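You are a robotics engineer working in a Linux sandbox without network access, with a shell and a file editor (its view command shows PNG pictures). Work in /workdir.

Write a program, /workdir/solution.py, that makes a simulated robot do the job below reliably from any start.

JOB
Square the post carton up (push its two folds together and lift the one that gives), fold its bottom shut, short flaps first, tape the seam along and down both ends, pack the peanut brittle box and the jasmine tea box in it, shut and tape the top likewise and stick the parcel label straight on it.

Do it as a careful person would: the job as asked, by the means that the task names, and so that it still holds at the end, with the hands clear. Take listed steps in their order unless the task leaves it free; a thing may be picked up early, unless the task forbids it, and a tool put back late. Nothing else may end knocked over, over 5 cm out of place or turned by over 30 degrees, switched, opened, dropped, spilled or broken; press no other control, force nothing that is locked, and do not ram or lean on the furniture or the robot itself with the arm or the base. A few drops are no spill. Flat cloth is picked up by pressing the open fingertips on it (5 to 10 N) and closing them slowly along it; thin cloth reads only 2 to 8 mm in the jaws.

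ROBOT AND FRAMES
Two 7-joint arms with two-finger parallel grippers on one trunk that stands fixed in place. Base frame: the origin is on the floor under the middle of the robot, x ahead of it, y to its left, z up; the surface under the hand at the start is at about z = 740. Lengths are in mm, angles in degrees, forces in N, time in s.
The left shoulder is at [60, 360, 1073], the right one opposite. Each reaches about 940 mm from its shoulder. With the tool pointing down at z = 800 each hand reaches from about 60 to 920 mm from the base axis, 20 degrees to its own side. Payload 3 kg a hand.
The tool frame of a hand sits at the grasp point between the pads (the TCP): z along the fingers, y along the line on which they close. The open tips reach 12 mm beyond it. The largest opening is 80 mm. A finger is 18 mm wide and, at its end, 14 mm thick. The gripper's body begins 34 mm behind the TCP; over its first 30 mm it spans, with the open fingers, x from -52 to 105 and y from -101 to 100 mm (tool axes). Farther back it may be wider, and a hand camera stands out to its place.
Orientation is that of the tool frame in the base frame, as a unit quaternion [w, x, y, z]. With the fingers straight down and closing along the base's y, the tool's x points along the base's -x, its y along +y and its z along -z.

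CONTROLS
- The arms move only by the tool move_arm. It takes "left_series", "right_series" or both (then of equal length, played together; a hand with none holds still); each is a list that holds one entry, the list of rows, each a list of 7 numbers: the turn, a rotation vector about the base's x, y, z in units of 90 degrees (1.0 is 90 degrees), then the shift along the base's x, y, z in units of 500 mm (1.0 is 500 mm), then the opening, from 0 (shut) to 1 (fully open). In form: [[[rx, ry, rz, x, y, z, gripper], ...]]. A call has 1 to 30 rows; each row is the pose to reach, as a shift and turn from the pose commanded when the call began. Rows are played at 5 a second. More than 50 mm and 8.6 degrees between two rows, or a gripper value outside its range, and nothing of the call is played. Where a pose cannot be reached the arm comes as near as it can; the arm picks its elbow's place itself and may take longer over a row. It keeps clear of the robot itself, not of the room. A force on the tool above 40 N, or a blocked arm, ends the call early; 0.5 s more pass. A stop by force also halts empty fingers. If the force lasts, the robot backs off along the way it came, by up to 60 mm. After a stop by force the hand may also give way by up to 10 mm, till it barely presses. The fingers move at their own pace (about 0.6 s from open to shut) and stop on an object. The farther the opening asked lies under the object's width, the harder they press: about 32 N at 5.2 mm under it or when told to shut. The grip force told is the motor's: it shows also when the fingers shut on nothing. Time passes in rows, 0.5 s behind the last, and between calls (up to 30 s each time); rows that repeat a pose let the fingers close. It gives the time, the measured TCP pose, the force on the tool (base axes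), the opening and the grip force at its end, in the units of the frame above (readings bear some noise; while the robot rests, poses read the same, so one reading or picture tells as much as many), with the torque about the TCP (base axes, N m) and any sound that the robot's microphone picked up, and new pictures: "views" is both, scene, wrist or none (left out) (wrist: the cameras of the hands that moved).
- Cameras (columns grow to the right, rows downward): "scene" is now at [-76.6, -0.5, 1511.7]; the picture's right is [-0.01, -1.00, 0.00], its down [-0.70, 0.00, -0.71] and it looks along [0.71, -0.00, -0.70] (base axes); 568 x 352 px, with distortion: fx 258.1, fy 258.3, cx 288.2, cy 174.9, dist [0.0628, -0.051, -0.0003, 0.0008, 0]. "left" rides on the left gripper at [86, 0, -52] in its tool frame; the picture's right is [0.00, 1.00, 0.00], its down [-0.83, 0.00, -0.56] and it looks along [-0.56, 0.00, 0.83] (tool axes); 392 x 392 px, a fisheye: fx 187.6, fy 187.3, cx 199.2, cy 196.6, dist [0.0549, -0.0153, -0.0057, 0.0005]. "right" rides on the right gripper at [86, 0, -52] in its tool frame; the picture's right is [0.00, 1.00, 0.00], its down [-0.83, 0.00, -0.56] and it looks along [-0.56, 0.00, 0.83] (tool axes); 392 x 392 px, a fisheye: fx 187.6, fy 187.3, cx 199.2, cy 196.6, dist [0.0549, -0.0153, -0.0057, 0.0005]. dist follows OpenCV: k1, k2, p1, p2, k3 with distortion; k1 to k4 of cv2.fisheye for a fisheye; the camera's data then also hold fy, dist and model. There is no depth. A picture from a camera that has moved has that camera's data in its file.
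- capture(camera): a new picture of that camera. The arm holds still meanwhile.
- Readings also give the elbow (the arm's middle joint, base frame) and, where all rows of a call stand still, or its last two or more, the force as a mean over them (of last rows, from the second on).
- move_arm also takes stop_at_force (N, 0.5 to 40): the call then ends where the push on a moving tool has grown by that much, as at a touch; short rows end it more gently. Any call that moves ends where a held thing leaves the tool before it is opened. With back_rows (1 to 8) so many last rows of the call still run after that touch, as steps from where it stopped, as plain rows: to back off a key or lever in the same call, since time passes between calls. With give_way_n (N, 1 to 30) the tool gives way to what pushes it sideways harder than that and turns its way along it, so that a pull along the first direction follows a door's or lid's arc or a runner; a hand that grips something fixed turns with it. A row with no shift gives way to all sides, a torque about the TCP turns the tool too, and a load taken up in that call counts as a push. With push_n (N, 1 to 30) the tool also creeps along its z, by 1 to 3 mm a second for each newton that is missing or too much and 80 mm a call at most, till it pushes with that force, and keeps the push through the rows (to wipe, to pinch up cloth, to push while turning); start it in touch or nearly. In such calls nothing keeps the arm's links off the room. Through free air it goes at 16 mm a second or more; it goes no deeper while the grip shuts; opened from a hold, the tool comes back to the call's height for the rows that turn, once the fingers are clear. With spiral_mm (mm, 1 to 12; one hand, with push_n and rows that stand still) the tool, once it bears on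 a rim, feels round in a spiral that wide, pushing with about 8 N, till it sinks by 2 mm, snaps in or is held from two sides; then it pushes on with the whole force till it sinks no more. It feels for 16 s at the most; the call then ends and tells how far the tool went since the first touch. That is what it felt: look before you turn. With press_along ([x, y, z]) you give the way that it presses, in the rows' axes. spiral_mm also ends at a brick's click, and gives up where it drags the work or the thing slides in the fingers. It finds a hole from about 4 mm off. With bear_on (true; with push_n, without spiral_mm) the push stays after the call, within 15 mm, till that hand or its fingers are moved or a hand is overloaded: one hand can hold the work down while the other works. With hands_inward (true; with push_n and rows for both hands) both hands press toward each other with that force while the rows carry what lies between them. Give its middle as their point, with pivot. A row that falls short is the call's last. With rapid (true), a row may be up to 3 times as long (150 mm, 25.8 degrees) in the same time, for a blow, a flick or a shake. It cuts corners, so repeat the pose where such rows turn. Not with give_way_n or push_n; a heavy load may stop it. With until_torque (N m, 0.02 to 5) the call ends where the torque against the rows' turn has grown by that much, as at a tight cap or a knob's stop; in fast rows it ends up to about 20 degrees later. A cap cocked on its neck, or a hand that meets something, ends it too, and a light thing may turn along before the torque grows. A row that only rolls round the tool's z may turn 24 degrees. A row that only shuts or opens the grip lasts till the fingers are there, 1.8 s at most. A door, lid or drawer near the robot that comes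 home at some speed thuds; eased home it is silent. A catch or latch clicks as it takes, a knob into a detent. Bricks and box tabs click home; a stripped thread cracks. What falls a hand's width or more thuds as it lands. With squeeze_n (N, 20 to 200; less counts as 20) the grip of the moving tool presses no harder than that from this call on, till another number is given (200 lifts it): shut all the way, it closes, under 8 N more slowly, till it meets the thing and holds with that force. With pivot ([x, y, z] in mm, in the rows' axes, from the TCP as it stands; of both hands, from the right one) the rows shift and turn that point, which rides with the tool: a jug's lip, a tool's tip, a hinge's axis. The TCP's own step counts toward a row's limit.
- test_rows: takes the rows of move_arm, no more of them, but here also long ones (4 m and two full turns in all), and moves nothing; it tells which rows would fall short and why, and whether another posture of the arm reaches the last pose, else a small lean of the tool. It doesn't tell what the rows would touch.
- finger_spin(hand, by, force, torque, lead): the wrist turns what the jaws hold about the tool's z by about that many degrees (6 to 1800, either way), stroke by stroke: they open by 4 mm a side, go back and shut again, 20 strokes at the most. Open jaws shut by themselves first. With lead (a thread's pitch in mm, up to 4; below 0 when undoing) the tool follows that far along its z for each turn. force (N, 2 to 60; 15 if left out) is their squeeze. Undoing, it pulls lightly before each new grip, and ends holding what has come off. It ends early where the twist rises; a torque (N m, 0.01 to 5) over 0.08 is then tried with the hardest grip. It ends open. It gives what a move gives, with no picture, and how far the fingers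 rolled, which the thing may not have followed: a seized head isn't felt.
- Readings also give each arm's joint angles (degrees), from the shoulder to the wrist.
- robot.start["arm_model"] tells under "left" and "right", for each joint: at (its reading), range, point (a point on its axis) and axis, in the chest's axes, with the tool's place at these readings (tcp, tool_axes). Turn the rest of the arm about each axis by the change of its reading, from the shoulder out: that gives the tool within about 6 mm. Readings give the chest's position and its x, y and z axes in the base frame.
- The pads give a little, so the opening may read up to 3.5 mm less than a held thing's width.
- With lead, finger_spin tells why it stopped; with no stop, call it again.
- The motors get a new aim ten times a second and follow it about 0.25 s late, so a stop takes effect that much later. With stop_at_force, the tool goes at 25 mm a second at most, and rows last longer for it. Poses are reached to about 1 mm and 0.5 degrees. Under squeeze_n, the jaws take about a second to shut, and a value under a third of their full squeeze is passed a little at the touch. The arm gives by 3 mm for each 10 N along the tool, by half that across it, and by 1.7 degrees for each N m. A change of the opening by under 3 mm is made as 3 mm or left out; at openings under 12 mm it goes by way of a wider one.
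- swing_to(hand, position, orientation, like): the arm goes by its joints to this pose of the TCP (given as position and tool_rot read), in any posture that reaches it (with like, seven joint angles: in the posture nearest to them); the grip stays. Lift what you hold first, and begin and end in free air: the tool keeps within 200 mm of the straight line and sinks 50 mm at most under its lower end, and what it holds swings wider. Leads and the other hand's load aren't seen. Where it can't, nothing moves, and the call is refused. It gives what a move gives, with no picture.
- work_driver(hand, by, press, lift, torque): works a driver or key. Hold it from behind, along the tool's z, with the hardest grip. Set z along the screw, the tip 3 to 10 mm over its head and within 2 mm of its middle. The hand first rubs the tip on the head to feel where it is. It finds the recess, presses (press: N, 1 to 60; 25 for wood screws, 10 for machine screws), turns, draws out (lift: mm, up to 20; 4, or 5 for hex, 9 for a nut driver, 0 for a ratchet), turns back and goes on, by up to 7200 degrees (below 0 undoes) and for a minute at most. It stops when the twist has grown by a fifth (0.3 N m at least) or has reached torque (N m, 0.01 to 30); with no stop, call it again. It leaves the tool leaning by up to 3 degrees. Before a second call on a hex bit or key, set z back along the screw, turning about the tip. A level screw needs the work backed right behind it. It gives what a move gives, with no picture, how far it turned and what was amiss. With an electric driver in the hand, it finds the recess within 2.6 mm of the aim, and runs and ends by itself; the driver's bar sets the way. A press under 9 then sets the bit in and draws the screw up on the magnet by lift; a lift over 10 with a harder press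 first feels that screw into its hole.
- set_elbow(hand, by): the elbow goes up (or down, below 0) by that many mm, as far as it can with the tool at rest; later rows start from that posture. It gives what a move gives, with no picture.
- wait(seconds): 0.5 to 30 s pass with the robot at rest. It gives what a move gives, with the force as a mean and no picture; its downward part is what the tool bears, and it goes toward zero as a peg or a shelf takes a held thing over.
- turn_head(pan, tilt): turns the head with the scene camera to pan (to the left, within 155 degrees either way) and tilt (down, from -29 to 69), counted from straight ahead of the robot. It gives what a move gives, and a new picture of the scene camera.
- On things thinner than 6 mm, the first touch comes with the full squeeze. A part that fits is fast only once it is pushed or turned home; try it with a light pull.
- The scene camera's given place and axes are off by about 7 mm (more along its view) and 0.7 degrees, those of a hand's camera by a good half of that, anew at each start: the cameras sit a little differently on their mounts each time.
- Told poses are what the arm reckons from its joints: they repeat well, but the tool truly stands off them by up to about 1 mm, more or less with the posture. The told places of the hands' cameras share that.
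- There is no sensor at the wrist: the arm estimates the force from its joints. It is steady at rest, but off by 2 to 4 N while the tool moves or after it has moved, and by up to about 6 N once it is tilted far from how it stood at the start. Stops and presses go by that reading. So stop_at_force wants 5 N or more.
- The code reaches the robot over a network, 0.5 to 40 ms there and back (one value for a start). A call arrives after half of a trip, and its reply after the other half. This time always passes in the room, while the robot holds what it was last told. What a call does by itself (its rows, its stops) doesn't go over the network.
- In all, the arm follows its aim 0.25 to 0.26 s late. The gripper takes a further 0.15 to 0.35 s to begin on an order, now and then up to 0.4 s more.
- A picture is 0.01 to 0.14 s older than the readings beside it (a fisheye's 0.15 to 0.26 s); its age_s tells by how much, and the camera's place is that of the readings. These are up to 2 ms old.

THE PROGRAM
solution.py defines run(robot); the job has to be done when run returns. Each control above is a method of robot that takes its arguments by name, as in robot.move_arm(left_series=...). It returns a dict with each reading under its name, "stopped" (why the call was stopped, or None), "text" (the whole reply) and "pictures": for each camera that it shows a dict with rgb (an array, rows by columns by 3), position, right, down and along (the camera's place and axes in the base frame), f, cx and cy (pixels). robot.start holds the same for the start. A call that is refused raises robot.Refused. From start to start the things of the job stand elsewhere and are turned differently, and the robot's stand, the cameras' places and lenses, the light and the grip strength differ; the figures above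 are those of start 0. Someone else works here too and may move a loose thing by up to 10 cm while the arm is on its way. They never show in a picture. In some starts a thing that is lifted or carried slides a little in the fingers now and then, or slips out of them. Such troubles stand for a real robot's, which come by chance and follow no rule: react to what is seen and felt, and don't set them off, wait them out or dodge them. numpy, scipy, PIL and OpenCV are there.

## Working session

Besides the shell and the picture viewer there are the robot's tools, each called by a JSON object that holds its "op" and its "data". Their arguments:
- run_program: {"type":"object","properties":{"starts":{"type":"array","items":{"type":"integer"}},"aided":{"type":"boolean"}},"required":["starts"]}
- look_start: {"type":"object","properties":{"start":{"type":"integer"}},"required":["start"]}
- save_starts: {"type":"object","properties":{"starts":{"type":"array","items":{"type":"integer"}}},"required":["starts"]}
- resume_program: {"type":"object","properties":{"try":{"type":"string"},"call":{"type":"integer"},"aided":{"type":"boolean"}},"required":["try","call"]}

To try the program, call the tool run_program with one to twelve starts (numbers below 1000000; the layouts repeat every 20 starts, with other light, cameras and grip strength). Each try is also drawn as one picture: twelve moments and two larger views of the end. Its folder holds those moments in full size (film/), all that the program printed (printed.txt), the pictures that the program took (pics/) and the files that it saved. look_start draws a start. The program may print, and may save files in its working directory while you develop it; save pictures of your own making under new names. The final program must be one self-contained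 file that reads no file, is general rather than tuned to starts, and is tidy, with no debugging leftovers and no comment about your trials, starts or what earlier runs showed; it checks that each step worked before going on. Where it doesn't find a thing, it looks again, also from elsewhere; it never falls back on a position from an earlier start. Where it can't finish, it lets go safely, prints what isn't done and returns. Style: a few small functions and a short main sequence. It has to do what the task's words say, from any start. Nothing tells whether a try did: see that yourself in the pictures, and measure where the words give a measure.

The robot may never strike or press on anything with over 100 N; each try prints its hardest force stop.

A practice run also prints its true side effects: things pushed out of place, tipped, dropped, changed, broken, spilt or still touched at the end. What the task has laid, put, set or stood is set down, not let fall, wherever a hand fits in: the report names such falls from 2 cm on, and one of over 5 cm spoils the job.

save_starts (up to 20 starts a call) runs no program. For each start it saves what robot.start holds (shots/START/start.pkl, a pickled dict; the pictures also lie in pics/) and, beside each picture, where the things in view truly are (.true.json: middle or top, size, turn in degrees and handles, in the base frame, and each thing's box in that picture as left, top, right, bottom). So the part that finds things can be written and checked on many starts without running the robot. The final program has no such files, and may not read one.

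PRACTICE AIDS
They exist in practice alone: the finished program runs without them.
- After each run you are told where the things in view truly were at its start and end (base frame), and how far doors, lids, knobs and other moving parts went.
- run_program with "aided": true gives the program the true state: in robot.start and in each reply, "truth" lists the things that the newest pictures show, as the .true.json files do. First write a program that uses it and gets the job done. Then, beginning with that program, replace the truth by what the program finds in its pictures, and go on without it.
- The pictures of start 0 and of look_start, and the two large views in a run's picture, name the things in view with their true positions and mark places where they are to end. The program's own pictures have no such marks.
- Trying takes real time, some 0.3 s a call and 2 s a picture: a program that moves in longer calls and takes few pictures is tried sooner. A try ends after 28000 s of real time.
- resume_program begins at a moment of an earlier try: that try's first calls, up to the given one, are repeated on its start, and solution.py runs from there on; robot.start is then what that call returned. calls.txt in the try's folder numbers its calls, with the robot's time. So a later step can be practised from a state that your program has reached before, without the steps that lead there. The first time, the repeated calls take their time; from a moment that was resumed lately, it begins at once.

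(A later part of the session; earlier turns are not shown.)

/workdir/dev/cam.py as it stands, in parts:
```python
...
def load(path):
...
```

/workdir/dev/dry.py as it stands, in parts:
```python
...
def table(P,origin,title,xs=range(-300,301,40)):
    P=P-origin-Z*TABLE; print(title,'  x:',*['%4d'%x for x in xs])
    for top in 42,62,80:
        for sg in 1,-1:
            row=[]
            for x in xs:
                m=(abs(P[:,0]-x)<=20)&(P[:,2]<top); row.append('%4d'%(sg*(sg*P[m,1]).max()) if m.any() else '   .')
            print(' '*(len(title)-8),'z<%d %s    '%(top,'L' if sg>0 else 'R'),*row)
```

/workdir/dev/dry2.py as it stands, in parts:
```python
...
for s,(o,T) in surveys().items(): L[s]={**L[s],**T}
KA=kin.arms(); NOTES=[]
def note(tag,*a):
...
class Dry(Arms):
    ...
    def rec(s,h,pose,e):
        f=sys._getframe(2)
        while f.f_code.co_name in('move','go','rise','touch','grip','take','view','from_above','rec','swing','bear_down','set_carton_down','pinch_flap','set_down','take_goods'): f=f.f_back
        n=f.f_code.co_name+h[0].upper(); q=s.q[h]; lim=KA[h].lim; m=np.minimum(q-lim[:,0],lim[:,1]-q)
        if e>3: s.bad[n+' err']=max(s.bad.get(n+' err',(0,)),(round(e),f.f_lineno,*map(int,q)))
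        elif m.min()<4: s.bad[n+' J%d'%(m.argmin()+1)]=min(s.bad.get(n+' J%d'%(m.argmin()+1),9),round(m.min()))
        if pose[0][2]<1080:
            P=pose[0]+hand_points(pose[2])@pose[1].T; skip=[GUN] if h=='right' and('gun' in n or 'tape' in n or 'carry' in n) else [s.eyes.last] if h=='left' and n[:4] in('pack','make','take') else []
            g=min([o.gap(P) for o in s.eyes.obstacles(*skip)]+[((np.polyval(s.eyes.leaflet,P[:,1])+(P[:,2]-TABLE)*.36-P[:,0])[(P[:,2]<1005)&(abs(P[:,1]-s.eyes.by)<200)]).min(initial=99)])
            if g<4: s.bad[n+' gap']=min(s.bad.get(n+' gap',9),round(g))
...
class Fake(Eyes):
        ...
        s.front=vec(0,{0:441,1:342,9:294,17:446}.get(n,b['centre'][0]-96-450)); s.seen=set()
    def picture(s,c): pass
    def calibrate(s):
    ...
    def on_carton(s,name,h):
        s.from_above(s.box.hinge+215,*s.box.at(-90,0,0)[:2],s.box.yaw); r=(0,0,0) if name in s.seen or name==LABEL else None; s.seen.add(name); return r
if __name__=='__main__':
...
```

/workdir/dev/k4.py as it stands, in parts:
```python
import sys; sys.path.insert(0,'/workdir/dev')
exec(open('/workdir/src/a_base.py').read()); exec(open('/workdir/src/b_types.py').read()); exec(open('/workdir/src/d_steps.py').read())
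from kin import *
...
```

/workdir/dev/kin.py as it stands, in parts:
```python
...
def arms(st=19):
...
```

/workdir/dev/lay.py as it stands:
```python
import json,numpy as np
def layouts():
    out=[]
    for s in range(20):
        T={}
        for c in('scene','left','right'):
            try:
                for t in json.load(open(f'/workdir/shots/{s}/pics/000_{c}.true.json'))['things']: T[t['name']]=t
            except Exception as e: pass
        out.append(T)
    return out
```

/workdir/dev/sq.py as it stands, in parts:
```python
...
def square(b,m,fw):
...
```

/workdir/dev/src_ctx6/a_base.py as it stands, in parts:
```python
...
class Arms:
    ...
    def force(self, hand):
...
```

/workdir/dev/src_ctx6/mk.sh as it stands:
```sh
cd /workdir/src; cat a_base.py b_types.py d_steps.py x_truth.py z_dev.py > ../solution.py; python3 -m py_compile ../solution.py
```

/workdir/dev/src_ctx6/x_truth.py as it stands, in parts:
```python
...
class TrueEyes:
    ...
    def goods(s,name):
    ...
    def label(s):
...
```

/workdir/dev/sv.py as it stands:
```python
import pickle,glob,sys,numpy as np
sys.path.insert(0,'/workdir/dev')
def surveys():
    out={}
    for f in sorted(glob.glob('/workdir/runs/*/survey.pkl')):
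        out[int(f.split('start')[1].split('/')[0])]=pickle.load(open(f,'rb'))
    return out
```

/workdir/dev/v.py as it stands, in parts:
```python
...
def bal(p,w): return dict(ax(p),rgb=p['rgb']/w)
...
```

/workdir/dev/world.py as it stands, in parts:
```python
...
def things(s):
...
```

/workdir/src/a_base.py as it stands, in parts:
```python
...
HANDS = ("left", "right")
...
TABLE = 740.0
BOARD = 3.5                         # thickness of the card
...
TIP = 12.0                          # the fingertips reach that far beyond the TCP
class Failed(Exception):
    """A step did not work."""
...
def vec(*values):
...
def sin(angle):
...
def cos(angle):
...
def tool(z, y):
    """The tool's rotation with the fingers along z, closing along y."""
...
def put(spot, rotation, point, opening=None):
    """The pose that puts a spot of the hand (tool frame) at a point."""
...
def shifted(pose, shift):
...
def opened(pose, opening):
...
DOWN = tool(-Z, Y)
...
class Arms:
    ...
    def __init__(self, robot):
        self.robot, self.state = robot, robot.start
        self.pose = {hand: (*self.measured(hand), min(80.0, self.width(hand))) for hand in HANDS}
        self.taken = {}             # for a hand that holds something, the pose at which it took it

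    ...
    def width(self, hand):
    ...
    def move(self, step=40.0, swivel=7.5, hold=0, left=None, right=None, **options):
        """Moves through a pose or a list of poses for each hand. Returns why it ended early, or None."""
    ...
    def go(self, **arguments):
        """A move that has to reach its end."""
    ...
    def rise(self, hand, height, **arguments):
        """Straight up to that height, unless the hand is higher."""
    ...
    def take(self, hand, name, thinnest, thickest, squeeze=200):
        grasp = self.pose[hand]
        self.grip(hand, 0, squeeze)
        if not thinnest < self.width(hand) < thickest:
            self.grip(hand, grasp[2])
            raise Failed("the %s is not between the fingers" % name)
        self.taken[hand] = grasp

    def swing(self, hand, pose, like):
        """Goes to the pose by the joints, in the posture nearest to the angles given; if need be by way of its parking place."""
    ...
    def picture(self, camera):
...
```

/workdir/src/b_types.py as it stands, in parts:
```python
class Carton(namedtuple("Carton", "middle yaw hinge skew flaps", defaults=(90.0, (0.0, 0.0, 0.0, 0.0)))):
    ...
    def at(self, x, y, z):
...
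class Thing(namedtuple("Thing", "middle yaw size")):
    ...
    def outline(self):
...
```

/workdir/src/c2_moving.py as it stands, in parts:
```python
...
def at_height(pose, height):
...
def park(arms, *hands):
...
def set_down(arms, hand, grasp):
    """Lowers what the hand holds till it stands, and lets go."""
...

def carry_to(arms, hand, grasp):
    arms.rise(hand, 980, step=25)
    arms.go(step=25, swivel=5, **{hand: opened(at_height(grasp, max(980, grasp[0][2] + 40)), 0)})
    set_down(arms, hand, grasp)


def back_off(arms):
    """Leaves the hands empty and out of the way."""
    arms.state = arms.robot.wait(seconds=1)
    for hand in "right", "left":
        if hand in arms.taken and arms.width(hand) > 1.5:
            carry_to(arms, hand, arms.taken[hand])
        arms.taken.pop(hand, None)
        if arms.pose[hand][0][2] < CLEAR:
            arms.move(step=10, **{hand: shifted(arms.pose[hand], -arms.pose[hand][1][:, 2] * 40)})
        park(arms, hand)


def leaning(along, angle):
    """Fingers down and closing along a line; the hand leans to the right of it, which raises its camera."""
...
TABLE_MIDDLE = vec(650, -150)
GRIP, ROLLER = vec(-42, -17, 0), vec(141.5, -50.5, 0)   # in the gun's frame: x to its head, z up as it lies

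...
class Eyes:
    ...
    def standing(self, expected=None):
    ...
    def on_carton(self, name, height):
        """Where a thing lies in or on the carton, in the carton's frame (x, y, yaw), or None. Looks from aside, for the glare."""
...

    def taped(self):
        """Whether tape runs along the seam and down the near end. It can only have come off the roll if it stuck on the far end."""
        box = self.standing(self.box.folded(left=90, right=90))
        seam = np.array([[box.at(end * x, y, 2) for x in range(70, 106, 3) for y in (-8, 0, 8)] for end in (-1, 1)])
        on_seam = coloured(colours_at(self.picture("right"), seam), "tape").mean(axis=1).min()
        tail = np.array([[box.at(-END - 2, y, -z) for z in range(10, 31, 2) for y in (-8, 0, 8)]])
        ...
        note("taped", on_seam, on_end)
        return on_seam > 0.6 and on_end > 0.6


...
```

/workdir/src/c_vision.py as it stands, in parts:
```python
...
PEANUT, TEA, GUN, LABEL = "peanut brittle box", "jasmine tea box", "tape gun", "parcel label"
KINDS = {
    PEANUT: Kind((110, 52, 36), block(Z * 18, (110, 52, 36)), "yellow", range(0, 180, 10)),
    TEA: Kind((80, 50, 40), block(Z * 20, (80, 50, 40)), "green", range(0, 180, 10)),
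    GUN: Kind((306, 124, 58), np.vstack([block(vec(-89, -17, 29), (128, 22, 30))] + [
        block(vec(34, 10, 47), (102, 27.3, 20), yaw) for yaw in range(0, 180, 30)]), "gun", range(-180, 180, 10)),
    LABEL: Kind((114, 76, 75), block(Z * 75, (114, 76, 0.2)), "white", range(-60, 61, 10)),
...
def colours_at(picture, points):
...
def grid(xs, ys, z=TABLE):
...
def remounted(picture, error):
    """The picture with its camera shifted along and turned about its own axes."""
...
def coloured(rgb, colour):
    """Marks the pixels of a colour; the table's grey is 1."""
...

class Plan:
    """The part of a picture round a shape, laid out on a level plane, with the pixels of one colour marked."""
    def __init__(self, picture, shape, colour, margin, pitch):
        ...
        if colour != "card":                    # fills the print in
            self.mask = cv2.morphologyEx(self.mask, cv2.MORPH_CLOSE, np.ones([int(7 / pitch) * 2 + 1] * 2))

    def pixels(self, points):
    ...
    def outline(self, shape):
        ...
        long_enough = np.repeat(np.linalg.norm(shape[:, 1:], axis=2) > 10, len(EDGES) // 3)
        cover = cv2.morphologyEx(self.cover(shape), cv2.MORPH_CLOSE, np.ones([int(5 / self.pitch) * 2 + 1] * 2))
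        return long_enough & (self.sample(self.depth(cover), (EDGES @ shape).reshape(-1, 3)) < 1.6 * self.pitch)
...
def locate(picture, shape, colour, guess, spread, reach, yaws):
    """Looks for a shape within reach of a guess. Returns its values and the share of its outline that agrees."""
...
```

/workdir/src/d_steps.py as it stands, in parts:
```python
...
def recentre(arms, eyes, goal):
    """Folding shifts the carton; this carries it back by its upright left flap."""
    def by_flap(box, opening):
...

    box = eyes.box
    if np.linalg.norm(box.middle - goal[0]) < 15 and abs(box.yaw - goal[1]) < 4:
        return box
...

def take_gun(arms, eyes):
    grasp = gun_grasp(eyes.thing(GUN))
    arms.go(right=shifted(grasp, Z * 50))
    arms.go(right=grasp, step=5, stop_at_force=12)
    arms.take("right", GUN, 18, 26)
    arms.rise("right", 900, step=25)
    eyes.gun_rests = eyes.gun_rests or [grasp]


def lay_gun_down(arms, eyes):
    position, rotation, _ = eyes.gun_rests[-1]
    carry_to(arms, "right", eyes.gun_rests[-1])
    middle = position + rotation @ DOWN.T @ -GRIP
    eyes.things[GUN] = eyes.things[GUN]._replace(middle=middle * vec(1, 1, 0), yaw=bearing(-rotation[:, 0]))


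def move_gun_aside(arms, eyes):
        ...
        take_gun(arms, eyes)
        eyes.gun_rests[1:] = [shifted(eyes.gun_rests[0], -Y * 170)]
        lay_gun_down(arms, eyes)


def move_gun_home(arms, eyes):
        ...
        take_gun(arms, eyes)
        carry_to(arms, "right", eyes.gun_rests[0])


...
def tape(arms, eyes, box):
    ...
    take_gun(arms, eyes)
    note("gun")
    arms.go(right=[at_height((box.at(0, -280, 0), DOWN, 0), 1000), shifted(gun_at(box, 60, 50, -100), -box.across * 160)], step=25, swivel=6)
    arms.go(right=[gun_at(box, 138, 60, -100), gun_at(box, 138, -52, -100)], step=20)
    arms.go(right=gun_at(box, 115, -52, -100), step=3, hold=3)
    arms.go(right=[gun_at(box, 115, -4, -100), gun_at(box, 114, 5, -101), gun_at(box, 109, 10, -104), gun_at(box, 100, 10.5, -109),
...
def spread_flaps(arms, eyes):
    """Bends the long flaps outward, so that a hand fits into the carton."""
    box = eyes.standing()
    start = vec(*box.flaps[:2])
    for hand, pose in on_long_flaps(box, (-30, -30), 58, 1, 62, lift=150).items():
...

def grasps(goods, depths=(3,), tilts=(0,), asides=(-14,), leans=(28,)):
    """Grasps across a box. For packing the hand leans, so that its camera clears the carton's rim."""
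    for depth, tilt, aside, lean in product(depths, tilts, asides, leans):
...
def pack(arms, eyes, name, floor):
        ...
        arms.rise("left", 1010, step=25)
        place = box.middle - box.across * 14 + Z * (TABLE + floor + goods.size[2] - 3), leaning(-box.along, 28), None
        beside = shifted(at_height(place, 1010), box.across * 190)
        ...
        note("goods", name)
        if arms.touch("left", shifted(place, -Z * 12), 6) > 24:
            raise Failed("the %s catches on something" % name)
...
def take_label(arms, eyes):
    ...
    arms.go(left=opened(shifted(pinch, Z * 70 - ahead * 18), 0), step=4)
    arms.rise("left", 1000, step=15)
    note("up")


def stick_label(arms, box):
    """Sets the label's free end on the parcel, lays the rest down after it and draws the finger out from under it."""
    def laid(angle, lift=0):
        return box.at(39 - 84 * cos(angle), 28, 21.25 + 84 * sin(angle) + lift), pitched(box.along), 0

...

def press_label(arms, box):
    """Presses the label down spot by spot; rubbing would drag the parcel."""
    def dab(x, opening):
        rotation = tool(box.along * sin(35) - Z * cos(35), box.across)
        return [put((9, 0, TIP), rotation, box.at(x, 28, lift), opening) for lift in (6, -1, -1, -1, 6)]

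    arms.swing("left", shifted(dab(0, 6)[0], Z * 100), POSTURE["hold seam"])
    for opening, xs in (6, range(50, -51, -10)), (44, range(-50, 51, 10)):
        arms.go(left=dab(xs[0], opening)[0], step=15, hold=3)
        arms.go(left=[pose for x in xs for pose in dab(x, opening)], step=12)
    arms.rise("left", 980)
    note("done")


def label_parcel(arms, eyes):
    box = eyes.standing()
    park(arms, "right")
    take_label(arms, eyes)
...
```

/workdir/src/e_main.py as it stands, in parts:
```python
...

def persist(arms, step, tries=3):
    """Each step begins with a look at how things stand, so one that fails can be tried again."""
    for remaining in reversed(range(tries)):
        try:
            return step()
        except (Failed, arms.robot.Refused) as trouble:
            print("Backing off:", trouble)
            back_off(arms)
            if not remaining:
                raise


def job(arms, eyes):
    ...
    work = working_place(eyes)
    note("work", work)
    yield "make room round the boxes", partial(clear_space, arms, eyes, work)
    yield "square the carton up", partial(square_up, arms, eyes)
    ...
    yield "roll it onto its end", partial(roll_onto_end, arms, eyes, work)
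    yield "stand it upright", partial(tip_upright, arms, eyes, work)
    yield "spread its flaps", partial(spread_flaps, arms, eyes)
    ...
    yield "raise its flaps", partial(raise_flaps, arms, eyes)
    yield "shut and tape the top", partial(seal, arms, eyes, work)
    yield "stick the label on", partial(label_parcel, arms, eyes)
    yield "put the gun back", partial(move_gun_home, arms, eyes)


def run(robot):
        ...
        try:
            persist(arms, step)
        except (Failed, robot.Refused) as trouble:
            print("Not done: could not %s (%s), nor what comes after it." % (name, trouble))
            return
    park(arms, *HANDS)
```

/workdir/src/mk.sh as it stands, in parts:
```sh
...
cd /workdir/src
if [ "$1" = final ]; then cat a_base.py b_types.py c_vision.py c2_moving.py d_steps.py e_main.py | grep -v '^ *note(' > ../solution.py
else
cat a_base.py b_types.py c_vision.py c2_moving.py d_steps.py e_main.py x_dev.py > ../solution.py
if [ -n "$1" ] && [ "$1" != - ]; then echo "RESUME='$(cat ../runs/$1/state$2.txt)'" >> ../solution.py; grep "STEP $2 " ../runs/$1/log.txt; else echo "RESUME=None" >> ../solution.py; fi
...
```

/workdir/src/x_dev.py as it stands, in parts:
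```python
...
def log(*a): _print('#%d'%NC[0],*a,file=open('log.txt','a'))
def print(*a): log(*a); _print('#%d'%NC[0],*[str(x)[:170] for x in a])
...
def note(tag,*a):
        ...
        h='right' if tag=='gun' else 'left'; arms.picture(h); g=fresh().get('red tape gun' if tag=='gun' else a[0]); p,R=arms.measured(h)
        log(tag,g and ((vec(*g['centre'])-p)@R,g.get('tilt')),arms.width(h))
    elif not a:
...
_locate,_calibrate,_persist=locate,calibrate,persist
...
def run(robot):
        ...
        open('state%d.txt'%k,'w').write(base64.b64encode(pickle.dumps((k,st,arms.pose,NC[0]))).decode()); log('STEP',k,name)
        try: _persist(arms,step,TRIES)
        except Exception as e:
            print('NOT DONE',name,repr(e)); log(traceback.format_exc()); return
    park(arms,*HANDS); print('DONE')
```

View /workdir/pics/m.png

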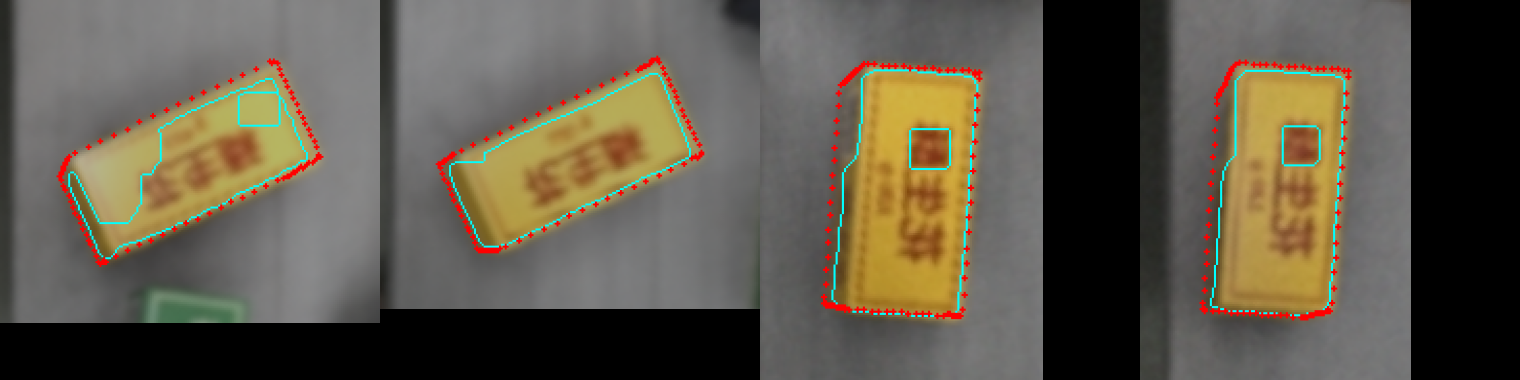

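```bash
cd /workdir; python3 - <<'E'
import re
s=open('src/c_vision.py').read()
s=s.replace('''            self.mask = cv2.morphologyEx(self.mask, cv2.MORPH_CLOSE, np.ones([int(7 / pitch) * 2 + 1] * 2))
''','''            self.mask = cv2.morphologyEx(self.mask, cv2.MORPH_CLOSE, square(7, pitch))
        if colour == "yellow" and corners[:, 2].min() < TABLE + 1:      # in glare or shade it looks like card
            self.mask |= cv2.dilate(self.mask, square(18, pitch)) & cv2.medianBlur(np.uint8(coloured(self.rgb, "card")), 3)
''')
s=s.replace("np.ones([int(5 / self.pitch) * 2 + 1] * 2)","square(5, self.pitch)")
s=s.replace('''class Plan:''','''def square(reach, pitch):
    return np.ones([int(reach / pitch) * 2 + 1] * 2)


class Plan:''')
open('src/c_vision.py','w').write(s)
E
cat > dev/ev.py <<'E'
# re-evaluates logged sightings of the goods: ev.py colour runs...
exec(open('/workdir/dev/v.py').read())
import pickle,base64,glob,re,os
col=sys.argv[1]; K=[k for k in KINDS.values() if k.colour==col][0]
for run in sys.argv[2:]:
    if not os.path.exists(run+'/state1.txt'): continue
    st=pickle.loads(base64.b64decode(open(run+'/state1.txt').read()))[1]
    caps=[int(l.split()[0]) for l in open(run+'/calls.txt') if l.split()[-1] in('capture','turn_head')]
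    pics=dict(zip(caps,[f for f in sorted(glob.glob(run+'/pics/*.png')) if not f.split('/')[-1].startswith('000')]))
    out=[]
    for l in open(run+'/log.txt'):
        m=re.match(r'#(\d+) +see %s (\w+) \[(.*?)\] (\S+) \[(.*)\]'%col,l)
        if not m: continue
        f=pics[int(m[1])]; cam=f.split('_')[-1][:-4]
        if cam=='right' and col!='gun': continue
        t=vec(*map(float,m[5].split())); t[2]+=90*(col=='white'); old=vec(*map(float,m[3].split()))
        if np.linalg.norm(old[:2]-t[:2])>25: continue
        p=remounted(bal(load(f),st['grey'][cam]),st['mount'][cam])
        v,q=locate(p,partial(placed,K.blocks),col,t+(5,5,0),vec(30,30,15),130,K.yaws)
        e=lambda v:'%.0f,%.0f,%.0f'%(*(v-t)[:2],(v[2]-t[2]+90)%180-90)
        out.append('%s %s %s>%s %.2f'%(cam[0],e(old),m[4],e(v),q))
    print(run[-8:],' | '.join(out))
E
python3 dev/ev.py yellow runs/071* runs/073*; python3 dev/ev.py green runs/071* runs/073*
```

```text
_start22 s -3,-1,-2 0.86>-1,-0,-0 1.00 | l 3,-1,-1 0.68>0,-0,0 0.95 | l 2,-1,-1 0.70>0,-0,0 0.96
_start20 s 4,-0,-4 0.94>1,-1,1 0.88 | l 1,-1,-1 0.88>1,-0,1 0.95 | l 0,-1,-2 0.81>1,-1,0 0.96 | l 1,-1,-2 0.82>1,-1,1 0.96
_start21 s 1,1,-0 1.00>2,1,1 1.00 | l 1,0,1 0.86>0,0,0 0.99 | l -2,-2,0 0.65>2,1,-1 1.00
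_start26 s -1,-2,-1 0.88>1,-1,2 1.00 | l 2,-1,4 0.66>2,0,0 1.00 | l 5,2,1 0.69>2,3,1 0.84 | l 5,2,1 0.69>2,3,1 0.83 | l 5,1,0 0.68>1,3,1 0.84
_start29 s 2,2,4 0.86>0,1,0 1.00 | l 1,0,-5 0.58>-1,-1,0 1.00
_start30 s 0,1,0 1.00>1,-0,-1 1.00 | l 0,1,-3 0.79>0,-0,1 0.96 | s -4,1,2 1.00>-2,2,1 1.00 | l 2,1,0 1.00>2,2,1 1.00 | l 1,2,0 1.00>1,2,1 1.00Traceback (most recent call last):
  File "/workdir/dev/ev.py", line 14, in <module>
    f=pics[int(m[1])]; cam=f.split('_')[-1][:-4]
      ~~~~^^^^^^^^^^^
KeyError: 378
Traceback (most recent call last):
  File "/workdir/dev/ev.py", line 14, in <module>
    f=pics[int(m[1])]; cam=f.split('_')[-1][:-4]
      ~~~~^^^^^^^^^^^
KeyError: 315
```

```bash
cd /workdir; sed -i 's/        if not m: continue/        if not m or int(m[1]) not in pics: continue/' dev/ev.py; for d in runs/073_start37 runs/073_start20; do grep -c "capture\|turn_head" $d/calls.txt; ls $d/pics/*.png | wc -l; done; python3 dev/ev.py yellow runs/073_start37; python3 dev/ev.py green runs/071* runs/073*; grep -h "see green\|see white" runs/073*/log.txt | awk '{print $3,$4,$0}' | sed 's/#[0-9]* *see//' | cut -c1-110 | grep -v "1.00\|0\.9[0-9] "
```

```text
99
102
80
83
_start37 s -2,-1,4 0.93>-4,-0,0 1.00 | l 2,-2,-1 0.57>1,2,0 1.00 | l 2,-2,-1 0.45>1,1,-0 1.00 | s -7,-2,7 0.92>-7,-3,1 0.98 | l 4,3,1 0.46>1,1,-0 1.00 | s -8,-3,4 0.97>-7,-3,2 0.98 | l 4,1,2 0.64>2,1,-0 1.00 | l 2,-2,-1 0.50>2,2,-0 1.00 | s -7,-3,6 0.94>-7,-3,1 0.98 | l 4,2,0 0.51>2,0,-0 1.00 | s -8,-4,5 0.97>-7,-3,1 0.98 | l 3,1,3 0.56>1,1,-0 1.00 | l 3,3,5 0.65>0,2,0 1.00 | l 3,2,-0 0.72>1,1,-1 0.99
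_start22 s -2,1,1 0.95>-2,1,1 0.94 | l 0,1,1 1.00>0,1,1 1.00 | l 1,1,1 1.00>1,1,1 1.00
_start20 s 0,-3,-1 1.00>-0,-2,-0 1.00 | l 2,-2,1 1.00>2,-2,1 0.99 | l 1,-0,-0 1.00>1,-0,-0 1.00 | l 1,0,0 1.00>1,-0,-0 1.00
_start21 s -2,2,1 0.95>-2,1,0 0.91 | l 0,3,0 1.00>0,2,-0 1.00
_start26 s -1,-3,-1 0.97>-1,-2,-0 0.97 | l 2,2,-1 0.89>2,1,-0 0.89
_start29 s -2,-2,-1 1.00>-2,-2,-1 1.00 | l -1,-1,0 1.00>-1,-1,0 1.00
_start30 s -1,-0,1 0.97>-1,-0,1 0.98 | l 1,1,-1 0.92>1,1,-1 0.91
_start37 s -4,-2,2 0.90>-4,-2,2 0.88 | l 2,2,1 0.89>2,1,1 0.88 | l 1,2,2 0.88>1,2,2 0.84
green fish  green fish [ 491.1 -356.7    0. ] 0.00 [753. 312. -29.]
green fish  green fish [ 613.6 -242.5  101.7] 0.72 [ 604. -244.  -79.]
green fish  green fish [536.6 159.5  80.4] 0.89 [535. 158. -99.]
green fish  green fish [526.3  18.5  98.3] 0.89 [524.  17. -83.]
green fish  green fish [666.9 189.5  98.1] 0.88 [666. 188. -84.]
green fish  green fish [ 493.5 -355.2    0. ] 0.00 [666. 188. -84.]
green fish  green fish [667.5 189.8  97.3] 0.89 [666. 188. -84.]
green fish  green fish [ 616.  -241.9  100.4] 0.69 [ 606. -244.  -78.]
white fish  white fish [804.6 -79.4 -17.3] 0.52 [ 599. -211.  -83.]
white fish  white fish [ 630.9 -228.3    7.5] 0.53 [ 599. -211.  -83.]
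white fish  white fish [ 629.7 -228.9    7.7] 0.59 [ 599. -211.  -83.]
```

```bash
cd /workdir; rm src/extra.py; python3 - <<'E'
def sub(f,*pairs):
    s=open('src/'+f).read()
    for a,b in zip(pairs[::2],pairs[1::2]):
        assert s.count(a)==1,(f,a,s.count(a)); s=s.replace(a,b)
    open('src/'+f,'w').write(s)
sub('a_base.py','# for a hand that holds something, the pose at which it took it','# for a hand that holds something, the pose and posture in which it took it',
 'self.taken[hand] = grasp\n','self.taken[hand] = grasp, list(self.state[hand + "_joint angles"])\n')
sub('c2_moving.py','GRIP, ROLLER = vec(-42, -17, 0)','GRIP, ROLLER = vec(-33, -17, 0)',
'''def carry_to(arms, hand, grasp):
    arms.rise(hand, 980, step=25)
    arms.go(step=25, swivel=5, **{hand: opened(at_height(grasp, max(980, grasp[0][2] + 40)), 0)})
    set_down(arms, hand, grasp)


''','',
'''            carry_to(arms, hand, arms.taken[hand])
''','''            grasp, posture = arms.taken[hand]
            arms.rise(hand, 1000, step=25)
            arms.swing(hand, opened(at_height(grasp, max(1000, grasp[0][2] + 40)), 0), posture)
            set_down(arms, hand, grasp)
''',
'''    def taped(self):''','''    def label_on_parcel(self):
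        return self.on_carton(LABEL, self.standing().hinge + BOARD / 2 - TABLE - KINDS[LABEL].size[2])

    def taped(self):''')
sub('d_steps.py',
'''    arms.rise("right", 900, step=25)
    eyes.gun_rests = eyes.gun_rests or [grasp]


def lay_gun_down(arms, eyes):
    position, rotation, _ = eyes.gun_rests[-1]
    carry_to(arms, "right", eyes.gun_rests[-1])
    middle = position + rotation @ DOWN.T @ -GRIP
''','''    eyes.gun_rests = eyes.gun_rests or [grasp]
    arms.rise("right", 810, step=6)


def lay_gun_down(arms, eyes, rest, height):
    position, rotation, _ = rest
    arms.go(right=opened(at_height(rest, height), 0), step=20, swivel=5)
    set_down(arms, "right", rest)
    middle = position + rotation @ DOWN.T @ -GRIP
''',
'''        eyes.gun_rests[1:] = [shifted(eyes.gun_rests[0], -Y * 170)]
        lay_gun_down(arms, eyes)
''','''        eyes.gun_rests[1:] = [shifted(eyes.gun_rests[0], -Y * 170)]
        lay_gun_down(arms, eyes, eyes.gun_rests[1], 810)
''',
'''        carry_to(arms, "right", eyes.gun_rests[0])
''','''        lay_gun_down(arms, eyes, eyes.gun_rests[0], 810)
''',
'''    take_gun(arms, eyes)
    note("gun")
''','''    take_gun(arms, eyes)
    arms.rise("right", 900, step=15)
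    note("gun")
''',
'''    note("gun")
    lay_gun_down(arms, eyes)
''','''    note("gun")
    arms.rise("right", 980, step=25)
    lay_gun_down(arms, eyes, eyes.gun_rests[-1], 980)
''',
'def grasps(goods, depths=(3,), tilts=(0,), asides=(-14,), leans=(28,)):','''INSET, ASIDE, LEAN = 1, -3, 20      # a grasp with which the hand and its camera just fit into the carton


def grasps(goods, depths=(INSET,), tilts=(0,), asides=(ASIDE,), leans=(LEAN,)):''',
'"""Grasps across a box. For packing the hand leans, so that its camera clears the carton\'s rim."""','"""Grasps across a box."""',
'box.middle - box.across * 14 + Z * (TABLE + floor + goods.size[2] - 3), leaning(-box.along, 28), None','box.middle + box.across * ASIDE + Z * (TABLE + floor + goods.size[2] - INSET), leaning(-box.along, LEAN), None',
'shifted(place, -Z * 12), 6) > 24:','shifted(place, -Z * 12), 6) > 27:',
'''    arms.rise("left", 1000, step=15)
    note("up")


def stick_label(arms, box):''','''    arms.rise("left", 1000, step=15)
    note("up")
    if coloured(colours_at(eyes.picture("left"), (label.middle + label.outline()[None] + Z * (TABLE + 2 * label.size[2])) / 2), "white").mean() > 0.4:
        raise Failed("the label is still on its feeder")
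    park(arms, "left")


def lay_label(arms, box):''',
'''def press_label(arms, box):
    """Presses the label down spot by spot; rubbing would drag the parcel."""
    def dab(x, opening):
        rotation = tool(box.along * sin(35) - Z * cos(35), box.across)
        return [put((9, 0, TIP), rotation, box.at(x, 28, lift), opening) for lift in (6, -1, -1, -1, 6)]

''','''def stick_label(arms, eyes):
    if eyes.label_on_parcel() is None:
        park(arms, "right")
        lay_label(arms, eyes.box)
        park(arms, "left")
    place = eyes.label_on_parcel()
    note("label", place)
    if place is None or abs(place[2]) > 8:
        raise Failed("the label is not straight on the parcel")


def press_label(arms, box):
    """Presses the label down spot by spot; rubbing would drag the parcel. A dab may end early, by force."""
    def dab(x, opening):
        rotation = tool(box.along * sin(35) - Z * cos(35), box.across)
        return [put((9, 0, TIP), rotation, box.at(x, 28, lift), opening) for lift in (6, -1, -1, -1, 6)]

    park(arms, "right")
''',
'''        arms.go(left=[pose for x in xs for pose in dab(x, opening)], step=12)
    arms.rise("left", 980)
    note("done")
''','''        for x in xs:
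            arms.move(left=dab(x, opening), step=12)
    arms.rise("left", 980)
    note("done")
    park(arms, "left")
''')
s=open('src/d_steps.py').read(); s=s[:s.index('\n\ndef label_parcel')]; open('src/d_steps.py','w').write(s)
sub('e_main.py','''def persist(arms, step, tries=3):
    """Each step begins with a look at how things stand, so one that fails can be tried again."""
    for remaining in reversed(range(tries)):
        try:
            return step()
        except (Failed, arms.robot.Refused) as trouble:
            print("Backing off:", trouble)
            back_off(arms)
            if not remaining:
                raise
''','''def persist(arms, step, tries=4):
    """Whether a step worked. Each step begins with a look at how things stand, so one that fails can be tried again."""
    for attempt in range(tries + 1):
        try:
            if attempt:
                back_off(arms)
            if attempt < tries:
                step()
                return True
        except (Failed, arms.robot.Refused) as trouble:
            print("Backing off:", trouble)
    return False
''',
'''    note("work", work)
''','''    packing = work[0], 0
    note("work", work)
''',
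'partial(tip_upright, arms, eyes, work)','partial(tip_upright, arms, eyes, packing)',
'''"shut and tape the top", partial(seal, arms, eyes, work)''','''"shut and tape the top", partial(seal, arms, eyes, packing)''',
'''    yield "stick the label on", partial(label_parcel, arms, eyes)
    yield "put the gun back", partial(move_gun_home, arms, eyes)
''','''    yield "take the label", partial(take_label, arms, eyes)
    yield "stick it on", partial(stick_label, arms, eyes)
    yield "press it down", lambda: press_label(arms, eyes.standing())
    yield "put the gun back", partial(move_gun_home, arms, eyes)
    yield "clear the hands", partial(park, arms, *HANDS)
''',
'''        try:
            persist(arms, step)
        except (Failed, robot.Refused) as trouble:
            print("Not done: could not %s (%s), nor what comes after it." % (name, trouble))
            return
    park(arms, *HANDS)
''','''        if not persist(arms, step):
            print("Not done: could not %s, nor what comes after it." % name)
            return
''')
sub('x_dev.py','''        try: _persist(arms,step,TRIES)
''','''        try:
            if not _persist(arms,step,TRIES): print('NOT DONE',name); return
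''',"    park(arms,*HANDS); print('DONE')","    print('DONE',arms.state['time_s'])",
"g.get('tilt')),arms.width(h))","g.get('tilt')),arms.width(h),arms.state[h+'_gripper_force'])")
E
sed -n 70,90p dev/dry2.py; cat dev/all.sh
```

```text
  for n in map(int,sys.argv[1:]):
    a=Dry(); e=Fake(a,n); NOTES.clear()
    try:
        for name,step in job(a,e):
            step()
            if name.startswith('square'): F=e.flat
    except Failed as x: print('FAILED',name,x)
    print(n,F[:2],*[(t[1][0][:2] if t[0]=='work' else t[1]) for t in NOTES],a.bad,flush=True)
(python3 dry2.py 0 1 2 3 4 5 6 7 8 9 > /tmp/a.txt 2>&1 &  python3 dry2.py 10 11 12 13 14 15 16 17 18 19 > /tmp/b.txt 2>&1; wait); cat /tmp/a.txt /tmp/b.txt | sed "s/array//g; s/'//g; s/  */ /g; s/\.\([], ]\)/\1/g" | cut -c1-330
```

```bash
cd /workdir; cat > dev/sub.py <<'E'
def sub(f,*pairs):
    s=open('/workdir/src/'+f).read()
    for a,b in zip(pairs[::2],pairs[1::2]):
        assert s.count(a)==1,(f,a,s.count(a)); s=s.replace(a,b)
    open('/workdir/src/'+f,'w').write(s)
E
cd dev; python3 - <<'E'
from sub import sub
sub('d_steps.py','''    if coloured(colours_at(eyes.picture("left"), (label.middle + label.outline()[None] + Z * (TABLE + 2 * label.size[2])) / 2), "white").mean() > 0.4:
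''','''    bed = label.middle + grid(range(-25, 26, 5), range(-25, 26, 5), TABLE + label.size[2])
    if coloured(colours_at(eyes.picture("left"), bed), "white").mean() > 0.4:
''')
s=open('dry2.py').read()
s=s.replace("def picture(s,c): pass","def picture(s,c): return None")
s=s.replace("KA=kin.arms()","colours_at=lambda p,x:x*0\nKA=kin.arms()")
s=s.replace("r=(0,0,0) if name in s.seen or name==LABEL else None","r=(0,0,0) if name in s.seen else None")
s=s.replace("('gun' in n or 'tape' in n or 'carry' in n)","('gun' in n or 'tape' in n)")
s=s.replace("print(n,F[:2],","print(n,F[:2],'gun',e.things[GUN].middle[:2],round(e.things[GUN].yaw),")
open('dry2.py','w').write(s)
E
time sh all.sh
```

```text
0 [ 580 -260] gun [ 716 -524] 5 [ 595 -240] pea jas {sw view<look: via, sw hold_seam<shut: via, sw hold_side<tape: ((159, 142), (162, 97)), sw pack<<module>: ((270, 257), (96, 62)), sw take_goods<pack: via, overbend_shortR err: (16, 174, -9, 4, 22, 156, -21, 10, 119), overbend_shortR J7: 0}
1 [ 550 -300] gun [ 641 -651] -6 [ 545 -230] pea {sw hold_seam<shut: ((218, 175), (159, 55)), sw hold_side<tape: ((177, 156), (175, 115)), sw pack<<module>: ((114, 71), (115, 70)), tapeR J4: 2}
2 [ 580 -290] gun [ 601 -636] 10 [ 595 -240] {sw hold_seam<shut: via, sw hold_side<tape: ((159, 142), (162, 97)), sw pack<<module>: via, overbend_shortR err: (16, 174, -9, 4, 22, 156, -21, 10, 119), overbend_shortR J7: 0}
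3 [ 590 -280] gun [ 639 -573] 0 [ 595 -240] {sw hold_seam<shut: via, sw hold_side<tape: ((159, 142), (162, 97)), sw pack<<module>: via, overbend_shortR err: (16, 174, -9, 4, 22, 156, -21, 10, 119), overbend_shortR J7: 0, sw park<take_label: ((139, 102), (141, 102))}
4 [ 480 -200] gun [ 538 -517] 21 [ 595 -240] {sw hold_seam<shut: via, sw hold_side<tape: ((159, 142), (162, 97)), sw pack<<module>: via, overbend_shortR err: (16, 174, -9, 4, 22, 156, -21, 10, 119), overbend_shortR J7: 0, sw view<look: ((71, 50), (86, 63))}
5 [ 600 -280] gun [ 703 -572] 6 [ 595 -240] {sw hold_seam<shut: via, sw hold_side<tape: ((159, 142), (162, 97)), sw pack<<module>: via, overbend_shortR err: (16, 174, -9, 4, 22, 156, -21, 10, 119), overbend_shortR J7: 0, sw park<take_label: ((112, 92), (117, 93))}
6 [ 550 -290] gun [ 701 -674] 29 [ 595 -240] pea {sw hold_seam<shut: via, sw hold_side<tape: ((159, 142), (162, 97)), overbend_shortR err: (16, 174, -9, 4, 22, 156, -21, 10, 119), overbend_shortR J7: 0}
7 [ 600 -290] gun [ 705 -451] 7 [ 595 -240] {sw hold_seam<shut: via, sw hold_side<tape: ((159, 142), (162, 97)), sw pack<<module>: via, overbend_shortR err: (16, 174, -9, 4, 22, 156, -21, 10, 119), overbend_shortR J7: 0, sw park<take_label: ((124, 112), (128, 114))}
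8 [ 600 -290] gun [ 729 -556] -2 [ 595 -240] {sw hold_seam<shut: via, sw hold_side<tape: ((159, 142), (162, 97)), sw pack<<module>: ((238, 231), (137, 95)), packL J7: 0, overbend_shortR err: (16, 174, -9, 4, 22, 156, -21, 10, 119), overbend_shortR J7: 0}
9 [ 570 -280] gun [ 499 -435] -6 [ 535 -220] {slideL gap: 0, sw hold_seam<shut: ((219, 175), (159, 62)), sw hold_side<tape: ((181, 159), (178, 121)), sw pack<<module>: ((117, 77), (118, 76)), overbend_shortR gap: -6, tapeR J4: 0, tapeR err: (4, 321, -32, -12, 14, 174, 73, 98, -40)}
10 [ 570 -270] gun [ 613 -559] 0 [ 595 -240] pea {sw hold_seam<shut: via, sw hold_side<tape: ((159, 142), (162, 97)), sw pack<<module>: via, overbend_shortR err: (16, 174, -9, 4, 22, 156, -21, 10, 119), overbend_shortR J7: 0}
11 [ 640 -290] gun [ 680 -620] 10 [ 595 -240] {sw hold_seam<shut: via, sw hold_side<tape: ((159, 142), (162, 97)), sw pack<<module>: via, overbend_shortR err: (16, 174, -9, 4, 22, 156, -21, 10, 119), overbend_shortR J7: 0}
12 [ 530 -280] gun [ 682 -541] 23 [ 595 -240] {sw hold_seam<shut: via, sw hold_side<tape: ((159, 142), (162, 97)), sw pack<<module>: via, overbend_shortR err: (16, 174, -9, 4, 22, 156, -21, 10, 119), overbend_shortR J7: 0}
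13 [ 600 -310] gun [ 614 -665] 27 [ 595 -240] pea {sw hold_seam<shut: via, sw hold_side<tape: ((159, 142), (162, 97)), sw pack<<module>: via, overbend_shortR err: (16, 174, -9, 4, 22, 156, -21, 10, 119), overbend_shortR J7: 0}
14 [ 580 -320] gun [ 601 -686] 10 [ 595 -240] {sw hold_seam<shut: via, sw hold_side<tape: ((159, 142), (162, 97)), packL J7: 4, sw pack<<module>: via, overbend_shortR err: (16, 174, -9, 4, 22, 156, -21, 10, 119), overbend_shortR J7: 0}
15 [ 590 -300] gun [ 630 -636] 4 [ 595 -240] pea {sw hold_seam<shut: via, sw hold_side<tape: ((159, 142), (162, 97)), sw pack<<module>: via, overbend_shortR err: (16, 174, -9, 4, 22, 156, -21, 10, 119), overbend_shortR J7: 0}
16 [ 600 -290] gun [ 701 -586] 10 [ 595 -240] pea {sw hold_seam<shut: via, sw hold_side<tape: ((159, 142), (162, 97)), sw pack<<module>: via, overbend_shortR err: (16, 174, -9, 4, 22, 156, -21, 10, 119), overbend_shortR J7: 0}
17 [ 580 -310] gun [ 725 -693] 12 [ 595 -240] pea jas {make_roomL J7: 1, sw hold_seam<shut: via, sw hold_side<tape: ((159, 142), (162, 97)), sw pack<<module>: via, overbend_shortR err: (16, 174, -9, 4, 22, 156, -21, 10, 119), overbend_shortR J7: 0}
18 [ 640 -220] gun [ 529 -521] 5 [ 595 -240] jas {make_roomL err: (8, 484, 14, 9, 10, 160, -26, 5, 119), sw hold_seam<shut: via, sw hold_side<tape: ((159, 142), (162, 97)), sw pack<<module>: via, overbend_shortR err: (16, 174, -9, 4, 22, 156, -21, 10, 119), overbend_shortR J7: 0, sw view<look: ((73, 52), (86, 63))}
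19 [ 600 -290] gun [ 651 -636] 10 [ 595 -240] pea {make_roomL gap: 2, sw hold_seam<shut: via, sw hold_side<tape: ((159, 142), (162, 97)), sw pack<<module>: via, overbend_shortR err: (16, 174, -9, 4, 22, 156, -21, 10, 119), overbend_shortR J7: 0}
real	0m57.643s
user	1m51.322s
sys	0m0.285s
```

```bash
cd /workdir/runs; awk '/STEP 5/,/STEP 6/' 073_start20/log.txt | cut -c1-150;  awk '/STEP 11/,/STEP 13/' 073_start20/log.txt | cut -c1-150; awk '$1>=158 && $1<=180' 073_start20/joints.txt | sed 's/L .* R / /' | cut -c1-100
```

```text
#124 STEP 5 shut and tape the bottom
#126   see card fish [ 576.3 -240.2    6.5   83.3    1.2   -0.8   -1.3    0. ] 1.00 [[567.0, -242.0, 7.0], 0, 0, 0, 0]
#133   see card fish [ 572.3 -241.     3.3   87.     0.2   -1.2   54.1    0. ] 1.00 [[569.0, -241.0, 4.0], 0, -2, 47, 0]
#140   see card fish [ 574.3 -240.8    2.2   87.2   -0.7   -2.2   51.2   55.6] 0.98 [[572.0, -241.0, 2.0], -2, -1, 47, 47]
#147   see card fish [ 573.6 -240.8    2.2   87.5   -1.2   -1.5   69.8   54.3] 0.99 [[571.0, -241.0, 3.0], -2, -1, 64, 47]
#154   see card fish [ 573.1 -241.7    2.3   87.3   -1.1   -1.9   68.7   68.8] 0.98 [[571.0, -241.0, 2.0], -2, -1, 64, 64]
#168   see card fish [ 594.2 -239.6    6.8   87.3    0.3   -1.7   69.3   68.4] 1.00 [[591.0, -240.0, 7.0], 0, -1, 64, 64]
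#181   see card fish [ 601.8 -236.5    5.5   87.7   41.5   -0.5   93.    96.7] 0.97 [[599.0, -235.0, 6.0], 44, -1, 84, 89]
#188   see card fish [ 598.7 -235.8    5.1   89.7   36.8   43.    94.9   96.5] 0.96 [[599.0, -236.0, 6.0], 38, 44, 87, 86]
#196   see card fish [ 599.7 -237.5    5.2   89.9   87.7   88.2   89.9   87.2] 0.95 [[600.0, -237.0, 5.0], 90, 90, 90, 90]
#200   see gun fish [ 716.1 -525.     4.8] 0.90 [ 716. -524.    5.]
#205 gun (array([-41.9,  17.1,  -0.1]), 0) 22.0
#224 gun (array([-42.1,  16.1,  -0.6]), 90) 22.0
#236   see card fish [ 598.7 -233.8    5.7   89.8   88.9   89.6   88.7   84.8] 0.82 [[599.0, -233.0, 6.0], 90, 90, 90, 90]
#240 taped 0.9722222222222222 1.0
#240 STEP 6 roll it onto its end
#343 STEP 11 raise its flaps
#345   see card fish [ 602.9 -243.6   10.9   90.5  -30.7  -31.4   -0.7   -0.4] 1.00 [[604.0, -244.0, -169.0], -30, -30, 0, 0]
#358   see card fish [ 603.  -244.1   10.6   90.3   -9.8   -9.9   -0.6   -0.1] 0.99 [[604.0, -244.0, -169.0], -10, -10, 0, 0]
#358 STEP 12 shut and tape the top
#360   see card fish [ 602.9 -244.    10.7   90.2   -9.8   -9.8   -0.5   -0.1] 0.99 [[604.0, -244.0, -169.0], -10, -10, 0, 0]
#368   see card fish [ 601.4 -244.4   10.6   90.6   -9.9   -9.9   47.2   -0.2] 1.00 [[602.0, -244.0, -169.0], -10, -10, 0, 48]
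#376   see card fish [ 604.2 -244.4   10.6   90.4  -10.4   -9.2   48.2   47. ] 1.00 [[605.0, -244.0, -169.0], -10, -10, 48, 48]
#384   see card fish [ 604.9 -244.5   10.5   90.4  -10.3   -9.3   66.1   47. ] 1.00 [[605.0, -244.0, -169.0], -10, -10, 47, 65]
#392   see card fish [ 603.5 -244.6   10.5   90.5   -9.9   -9.5   66.1   64.4] 0.99 [[605.0, -244.0, -169.0], -10, -10, 66, 65]
#404   see card fish [ 608.9 -242.     9.6   90.4   41.3   -9.5   84.7   82.4] 1.00 [[610.0, -241.0, -170.0], 44, -10, 86, 86]
#411   see card fish [ 610.1 -240.4    9.7   90.4   40.9   44.3   84.4   80.9] 0.99 [[611.0, -240.0, -170.0], 43, 45, 87, 86]
#419   see card fish [ 610.7 -241.     9.8   90.2   89.6   90.    90.    87.7] 0.95 [[611.0, -240.0, -170.0], 90, 90, 90, 90]
#423   see gun fish [ 716.7 -527.4    4.3] 0.85 
#428 gun (array([-40.8,  17. ,   0.8]), 1) 22.0
#447 gun (array([-41.3,  17.5,   1. ]), 90) 22.0
#459   see card fish [ 610.3 -239.5   10.    90.1   89.3   90.    88.4   85.9] 0.84 [[611.0, -239.0, -170.0], 90, 90, 90, 90]
#463 taped 1.0 1.0
#463 STEP 13 stick the label on
158 move_arm  [-30, -32, -1, 143, 0, 69, -31] [380, -559, 1120] F[-1, 1, 0] w80.0  
159 move_arm  [-30, -32, -1, 143, 0, 69, -31] [380, -559, 1119] F[0, 1, 0] w80.0  
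160 move_arm  [-30, -32, -1, 143, 0, 69, -31] [380, -559, 1119] F[0, 1, 0] w80.0  
161 move_arm  [-30, -32, -1, 143, 0, 69, -31] [380, -559, 1119] F[0, 1, -1] w80.0  
162 move_arm  [-30, -32, -1, 143, 0, 69, -31] [380, -559, 1119] F[0, 0, 0] w80.0 stopped in row 7 (l
163 move_arm  [-30, -32, -1, 143, 0, 69, -31] [380, -559, 1119] F[0, 1, -1] w80.0  
164 move_arm  [-30, -32, -1, 143, 0, 69, -31] [380, -559, 1119] F[0, 1, -1] w80.0  
165 swing_to  [-30, -32, -1, 143, 0, 69, -31] [380, -559, 1119] F[0, 0, 0] w80.0  
166 swing_to  [-10, -1, 9, 111, 20, 73, 75] [603, -308, 1132] F[-1, -1, 0] w80.0  
167 move_arm  [-10, -1, 9, 111, 20, 73, 75] [603, -309, 1132] F[0, -1, 0] w80.0  
169 move_arm  [-10, -1, 9, 111, 20, 73, 75] [603, -309, 1132] F[-1, -1, 0] w80.0  
170 swing_to  [-10, -1, 9, 111, 20, 73, 75] [603, -309, 1132] F[0, 0, 0] w80.0  
171 move_arm  [-6, 1, 14, 120, 22, 60, 79] [593, -231, 1057] F[-1, -2, 0] w80.0  
172 move_arm  [-5, 8, 14, 125, 24, 48, 75] [593, -231, 969] F[0, 0, 1] w80.0  
173 move_arm  [-4, 12, 14, 126, 25, 43, 74] [593, -231, 929] F[-1, 0, 4] w79.8  
174 move_arm  [-4, 12, 14, 126, 25, 43, 74] [593, -231, 929] F[0, 0, 3] w80.0  
175 move_arm  [-4, 12, 14, 126, 25, 43, 74] [593, -231, 929] F[0, 0, 2] w80.0 stopped in row 5 (left
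176 move_arm  [-4, 12, 14, 126, 25, 43, 74] [593, -231, 929] F[0, 0, 3] w80.0  
177 move_arm  [-5, 0, 12, 118, 22, 64, 81] [592, -231, 1086] F[0, 0, -1] w80.0  
178 move_arm  [-5, 0, 12, 117, 22, 64, 80] [592, -231, 1086] F[0, 0, -1] w80.0  
179 move_arm  [-5, 0, 12, 117, 22, 64, 80] [593, -231, 1086] F[0, 0, -1] w80.0  
180 move_arm  [-9, -1, 8, 111, 20, 73, 75] [602, -308, 1131] F[0, 0, 0] w80.0  
```

```bash
cd /workdir/dev; python3 - <<'E'
from sub import sub
sub('e_main.py','    packing = work[0], 0\n','','partial(tip_upright, arms, eyes, packing)','partial(tip_upright, arms, eyes, (work[0], PACKING_YAW))',
'''    yield "shut and tape the top", partial(seal, arms, eyes, packing)''','''    yield "turn it for taping", partial(recentre, arms, eyes, work)
    yield "shut and tape the top", partial(seal, arms, eyes, work)''')
sub('d_steps.py','''"""Folding shifts the carton; this carries it back by its upright left flap."""''','''"""Carries the carton by its upright left flap to the goal, unless it stands there."""''',
'''    box = eyes.box
    if np.linalg.norm''','''    box = eyes.standing()
    if np.linalg.norm''','''INSET, ASIDE, LEAN =''','''PACKING_YAW = -4                    # turned so, the carton suits the left wrist
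INSET, ASIDE, LEAN =''')
E
sh all.sh | sed 's/sw [a-z_<>]*: \(via\|(([0-9, ]*), ([0-9, ]*))\),* *//g'; cd ../src; sh mk.sh
```

```text
0 [ 580 -260] gun [ 716 -524] 5 [ 595 -240] pea jas {}
1 [ 550 -300] gun [ 641 -651] -6 [ 545 -230] pea {}
2 [ 580 -290] gun [ 601 -636] 10 [ 595 -240] {}
3 [ 590 -280] gun [ 639 -573] 0 [ 595 -240] {}
4 [ 480 -200] gun [ 538 -517] 21 [ 595 -240] {}
5 [ 600 -280] gun [ 703 -572] 6 [ 595 -240] {}
6 [ 550 -290] gun [ 701 -674] 29 [ 595 -240] pea {}
7 [ 600 -290] gun [ 705 -451] 7 [ 595 -240] {}
8 [ 600 -290] gun [ 729 -556] -2 [ 595 -240] {packL J7: 0}
9 [ 570 -280] gun [ 499 -435] -6 [ 535 -220] {slideL gap: 0, overbend_shortR gap: -5}
10 [ 570 -270] gun [ 613 -559] 0 [ 595 -240] pea {}
11 [ 640 -290] gun [ 680 -620] 10 [ 595 -240] {}
12 [ 530 -280] gun [ 682 -541] 23 [ 595 -240] {}
13 [ 600 -310] gun [ 614 -665] 27 [ 595 -240] pea {}
14 [ 580 -320] gun [ 601 -686] 10 [ 595 -240] {packL J7: 4, }
15 [ 590 -300] gun [ 630 -636] 4 [ 595 -240] pea {}
16 [ 600 -290] gun [ 701 -586] 10 [ 595 -240] pea {}
17 [ 580 -310] gun [ 725 -693] 12 [ 595 -240] pea jas {make_roomL J7: 1, }
18 [ 640 -220] gun [ 529 -521] 5 [ 595 -240] jas {make_roomL err: (8, 485, 14, 9, 10, 160, -26, 5, 119), }
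19 [ 600 -290] gun [ 651 -636] 10 [ 595 -240] pea {make_roomL gap: 2, }
```

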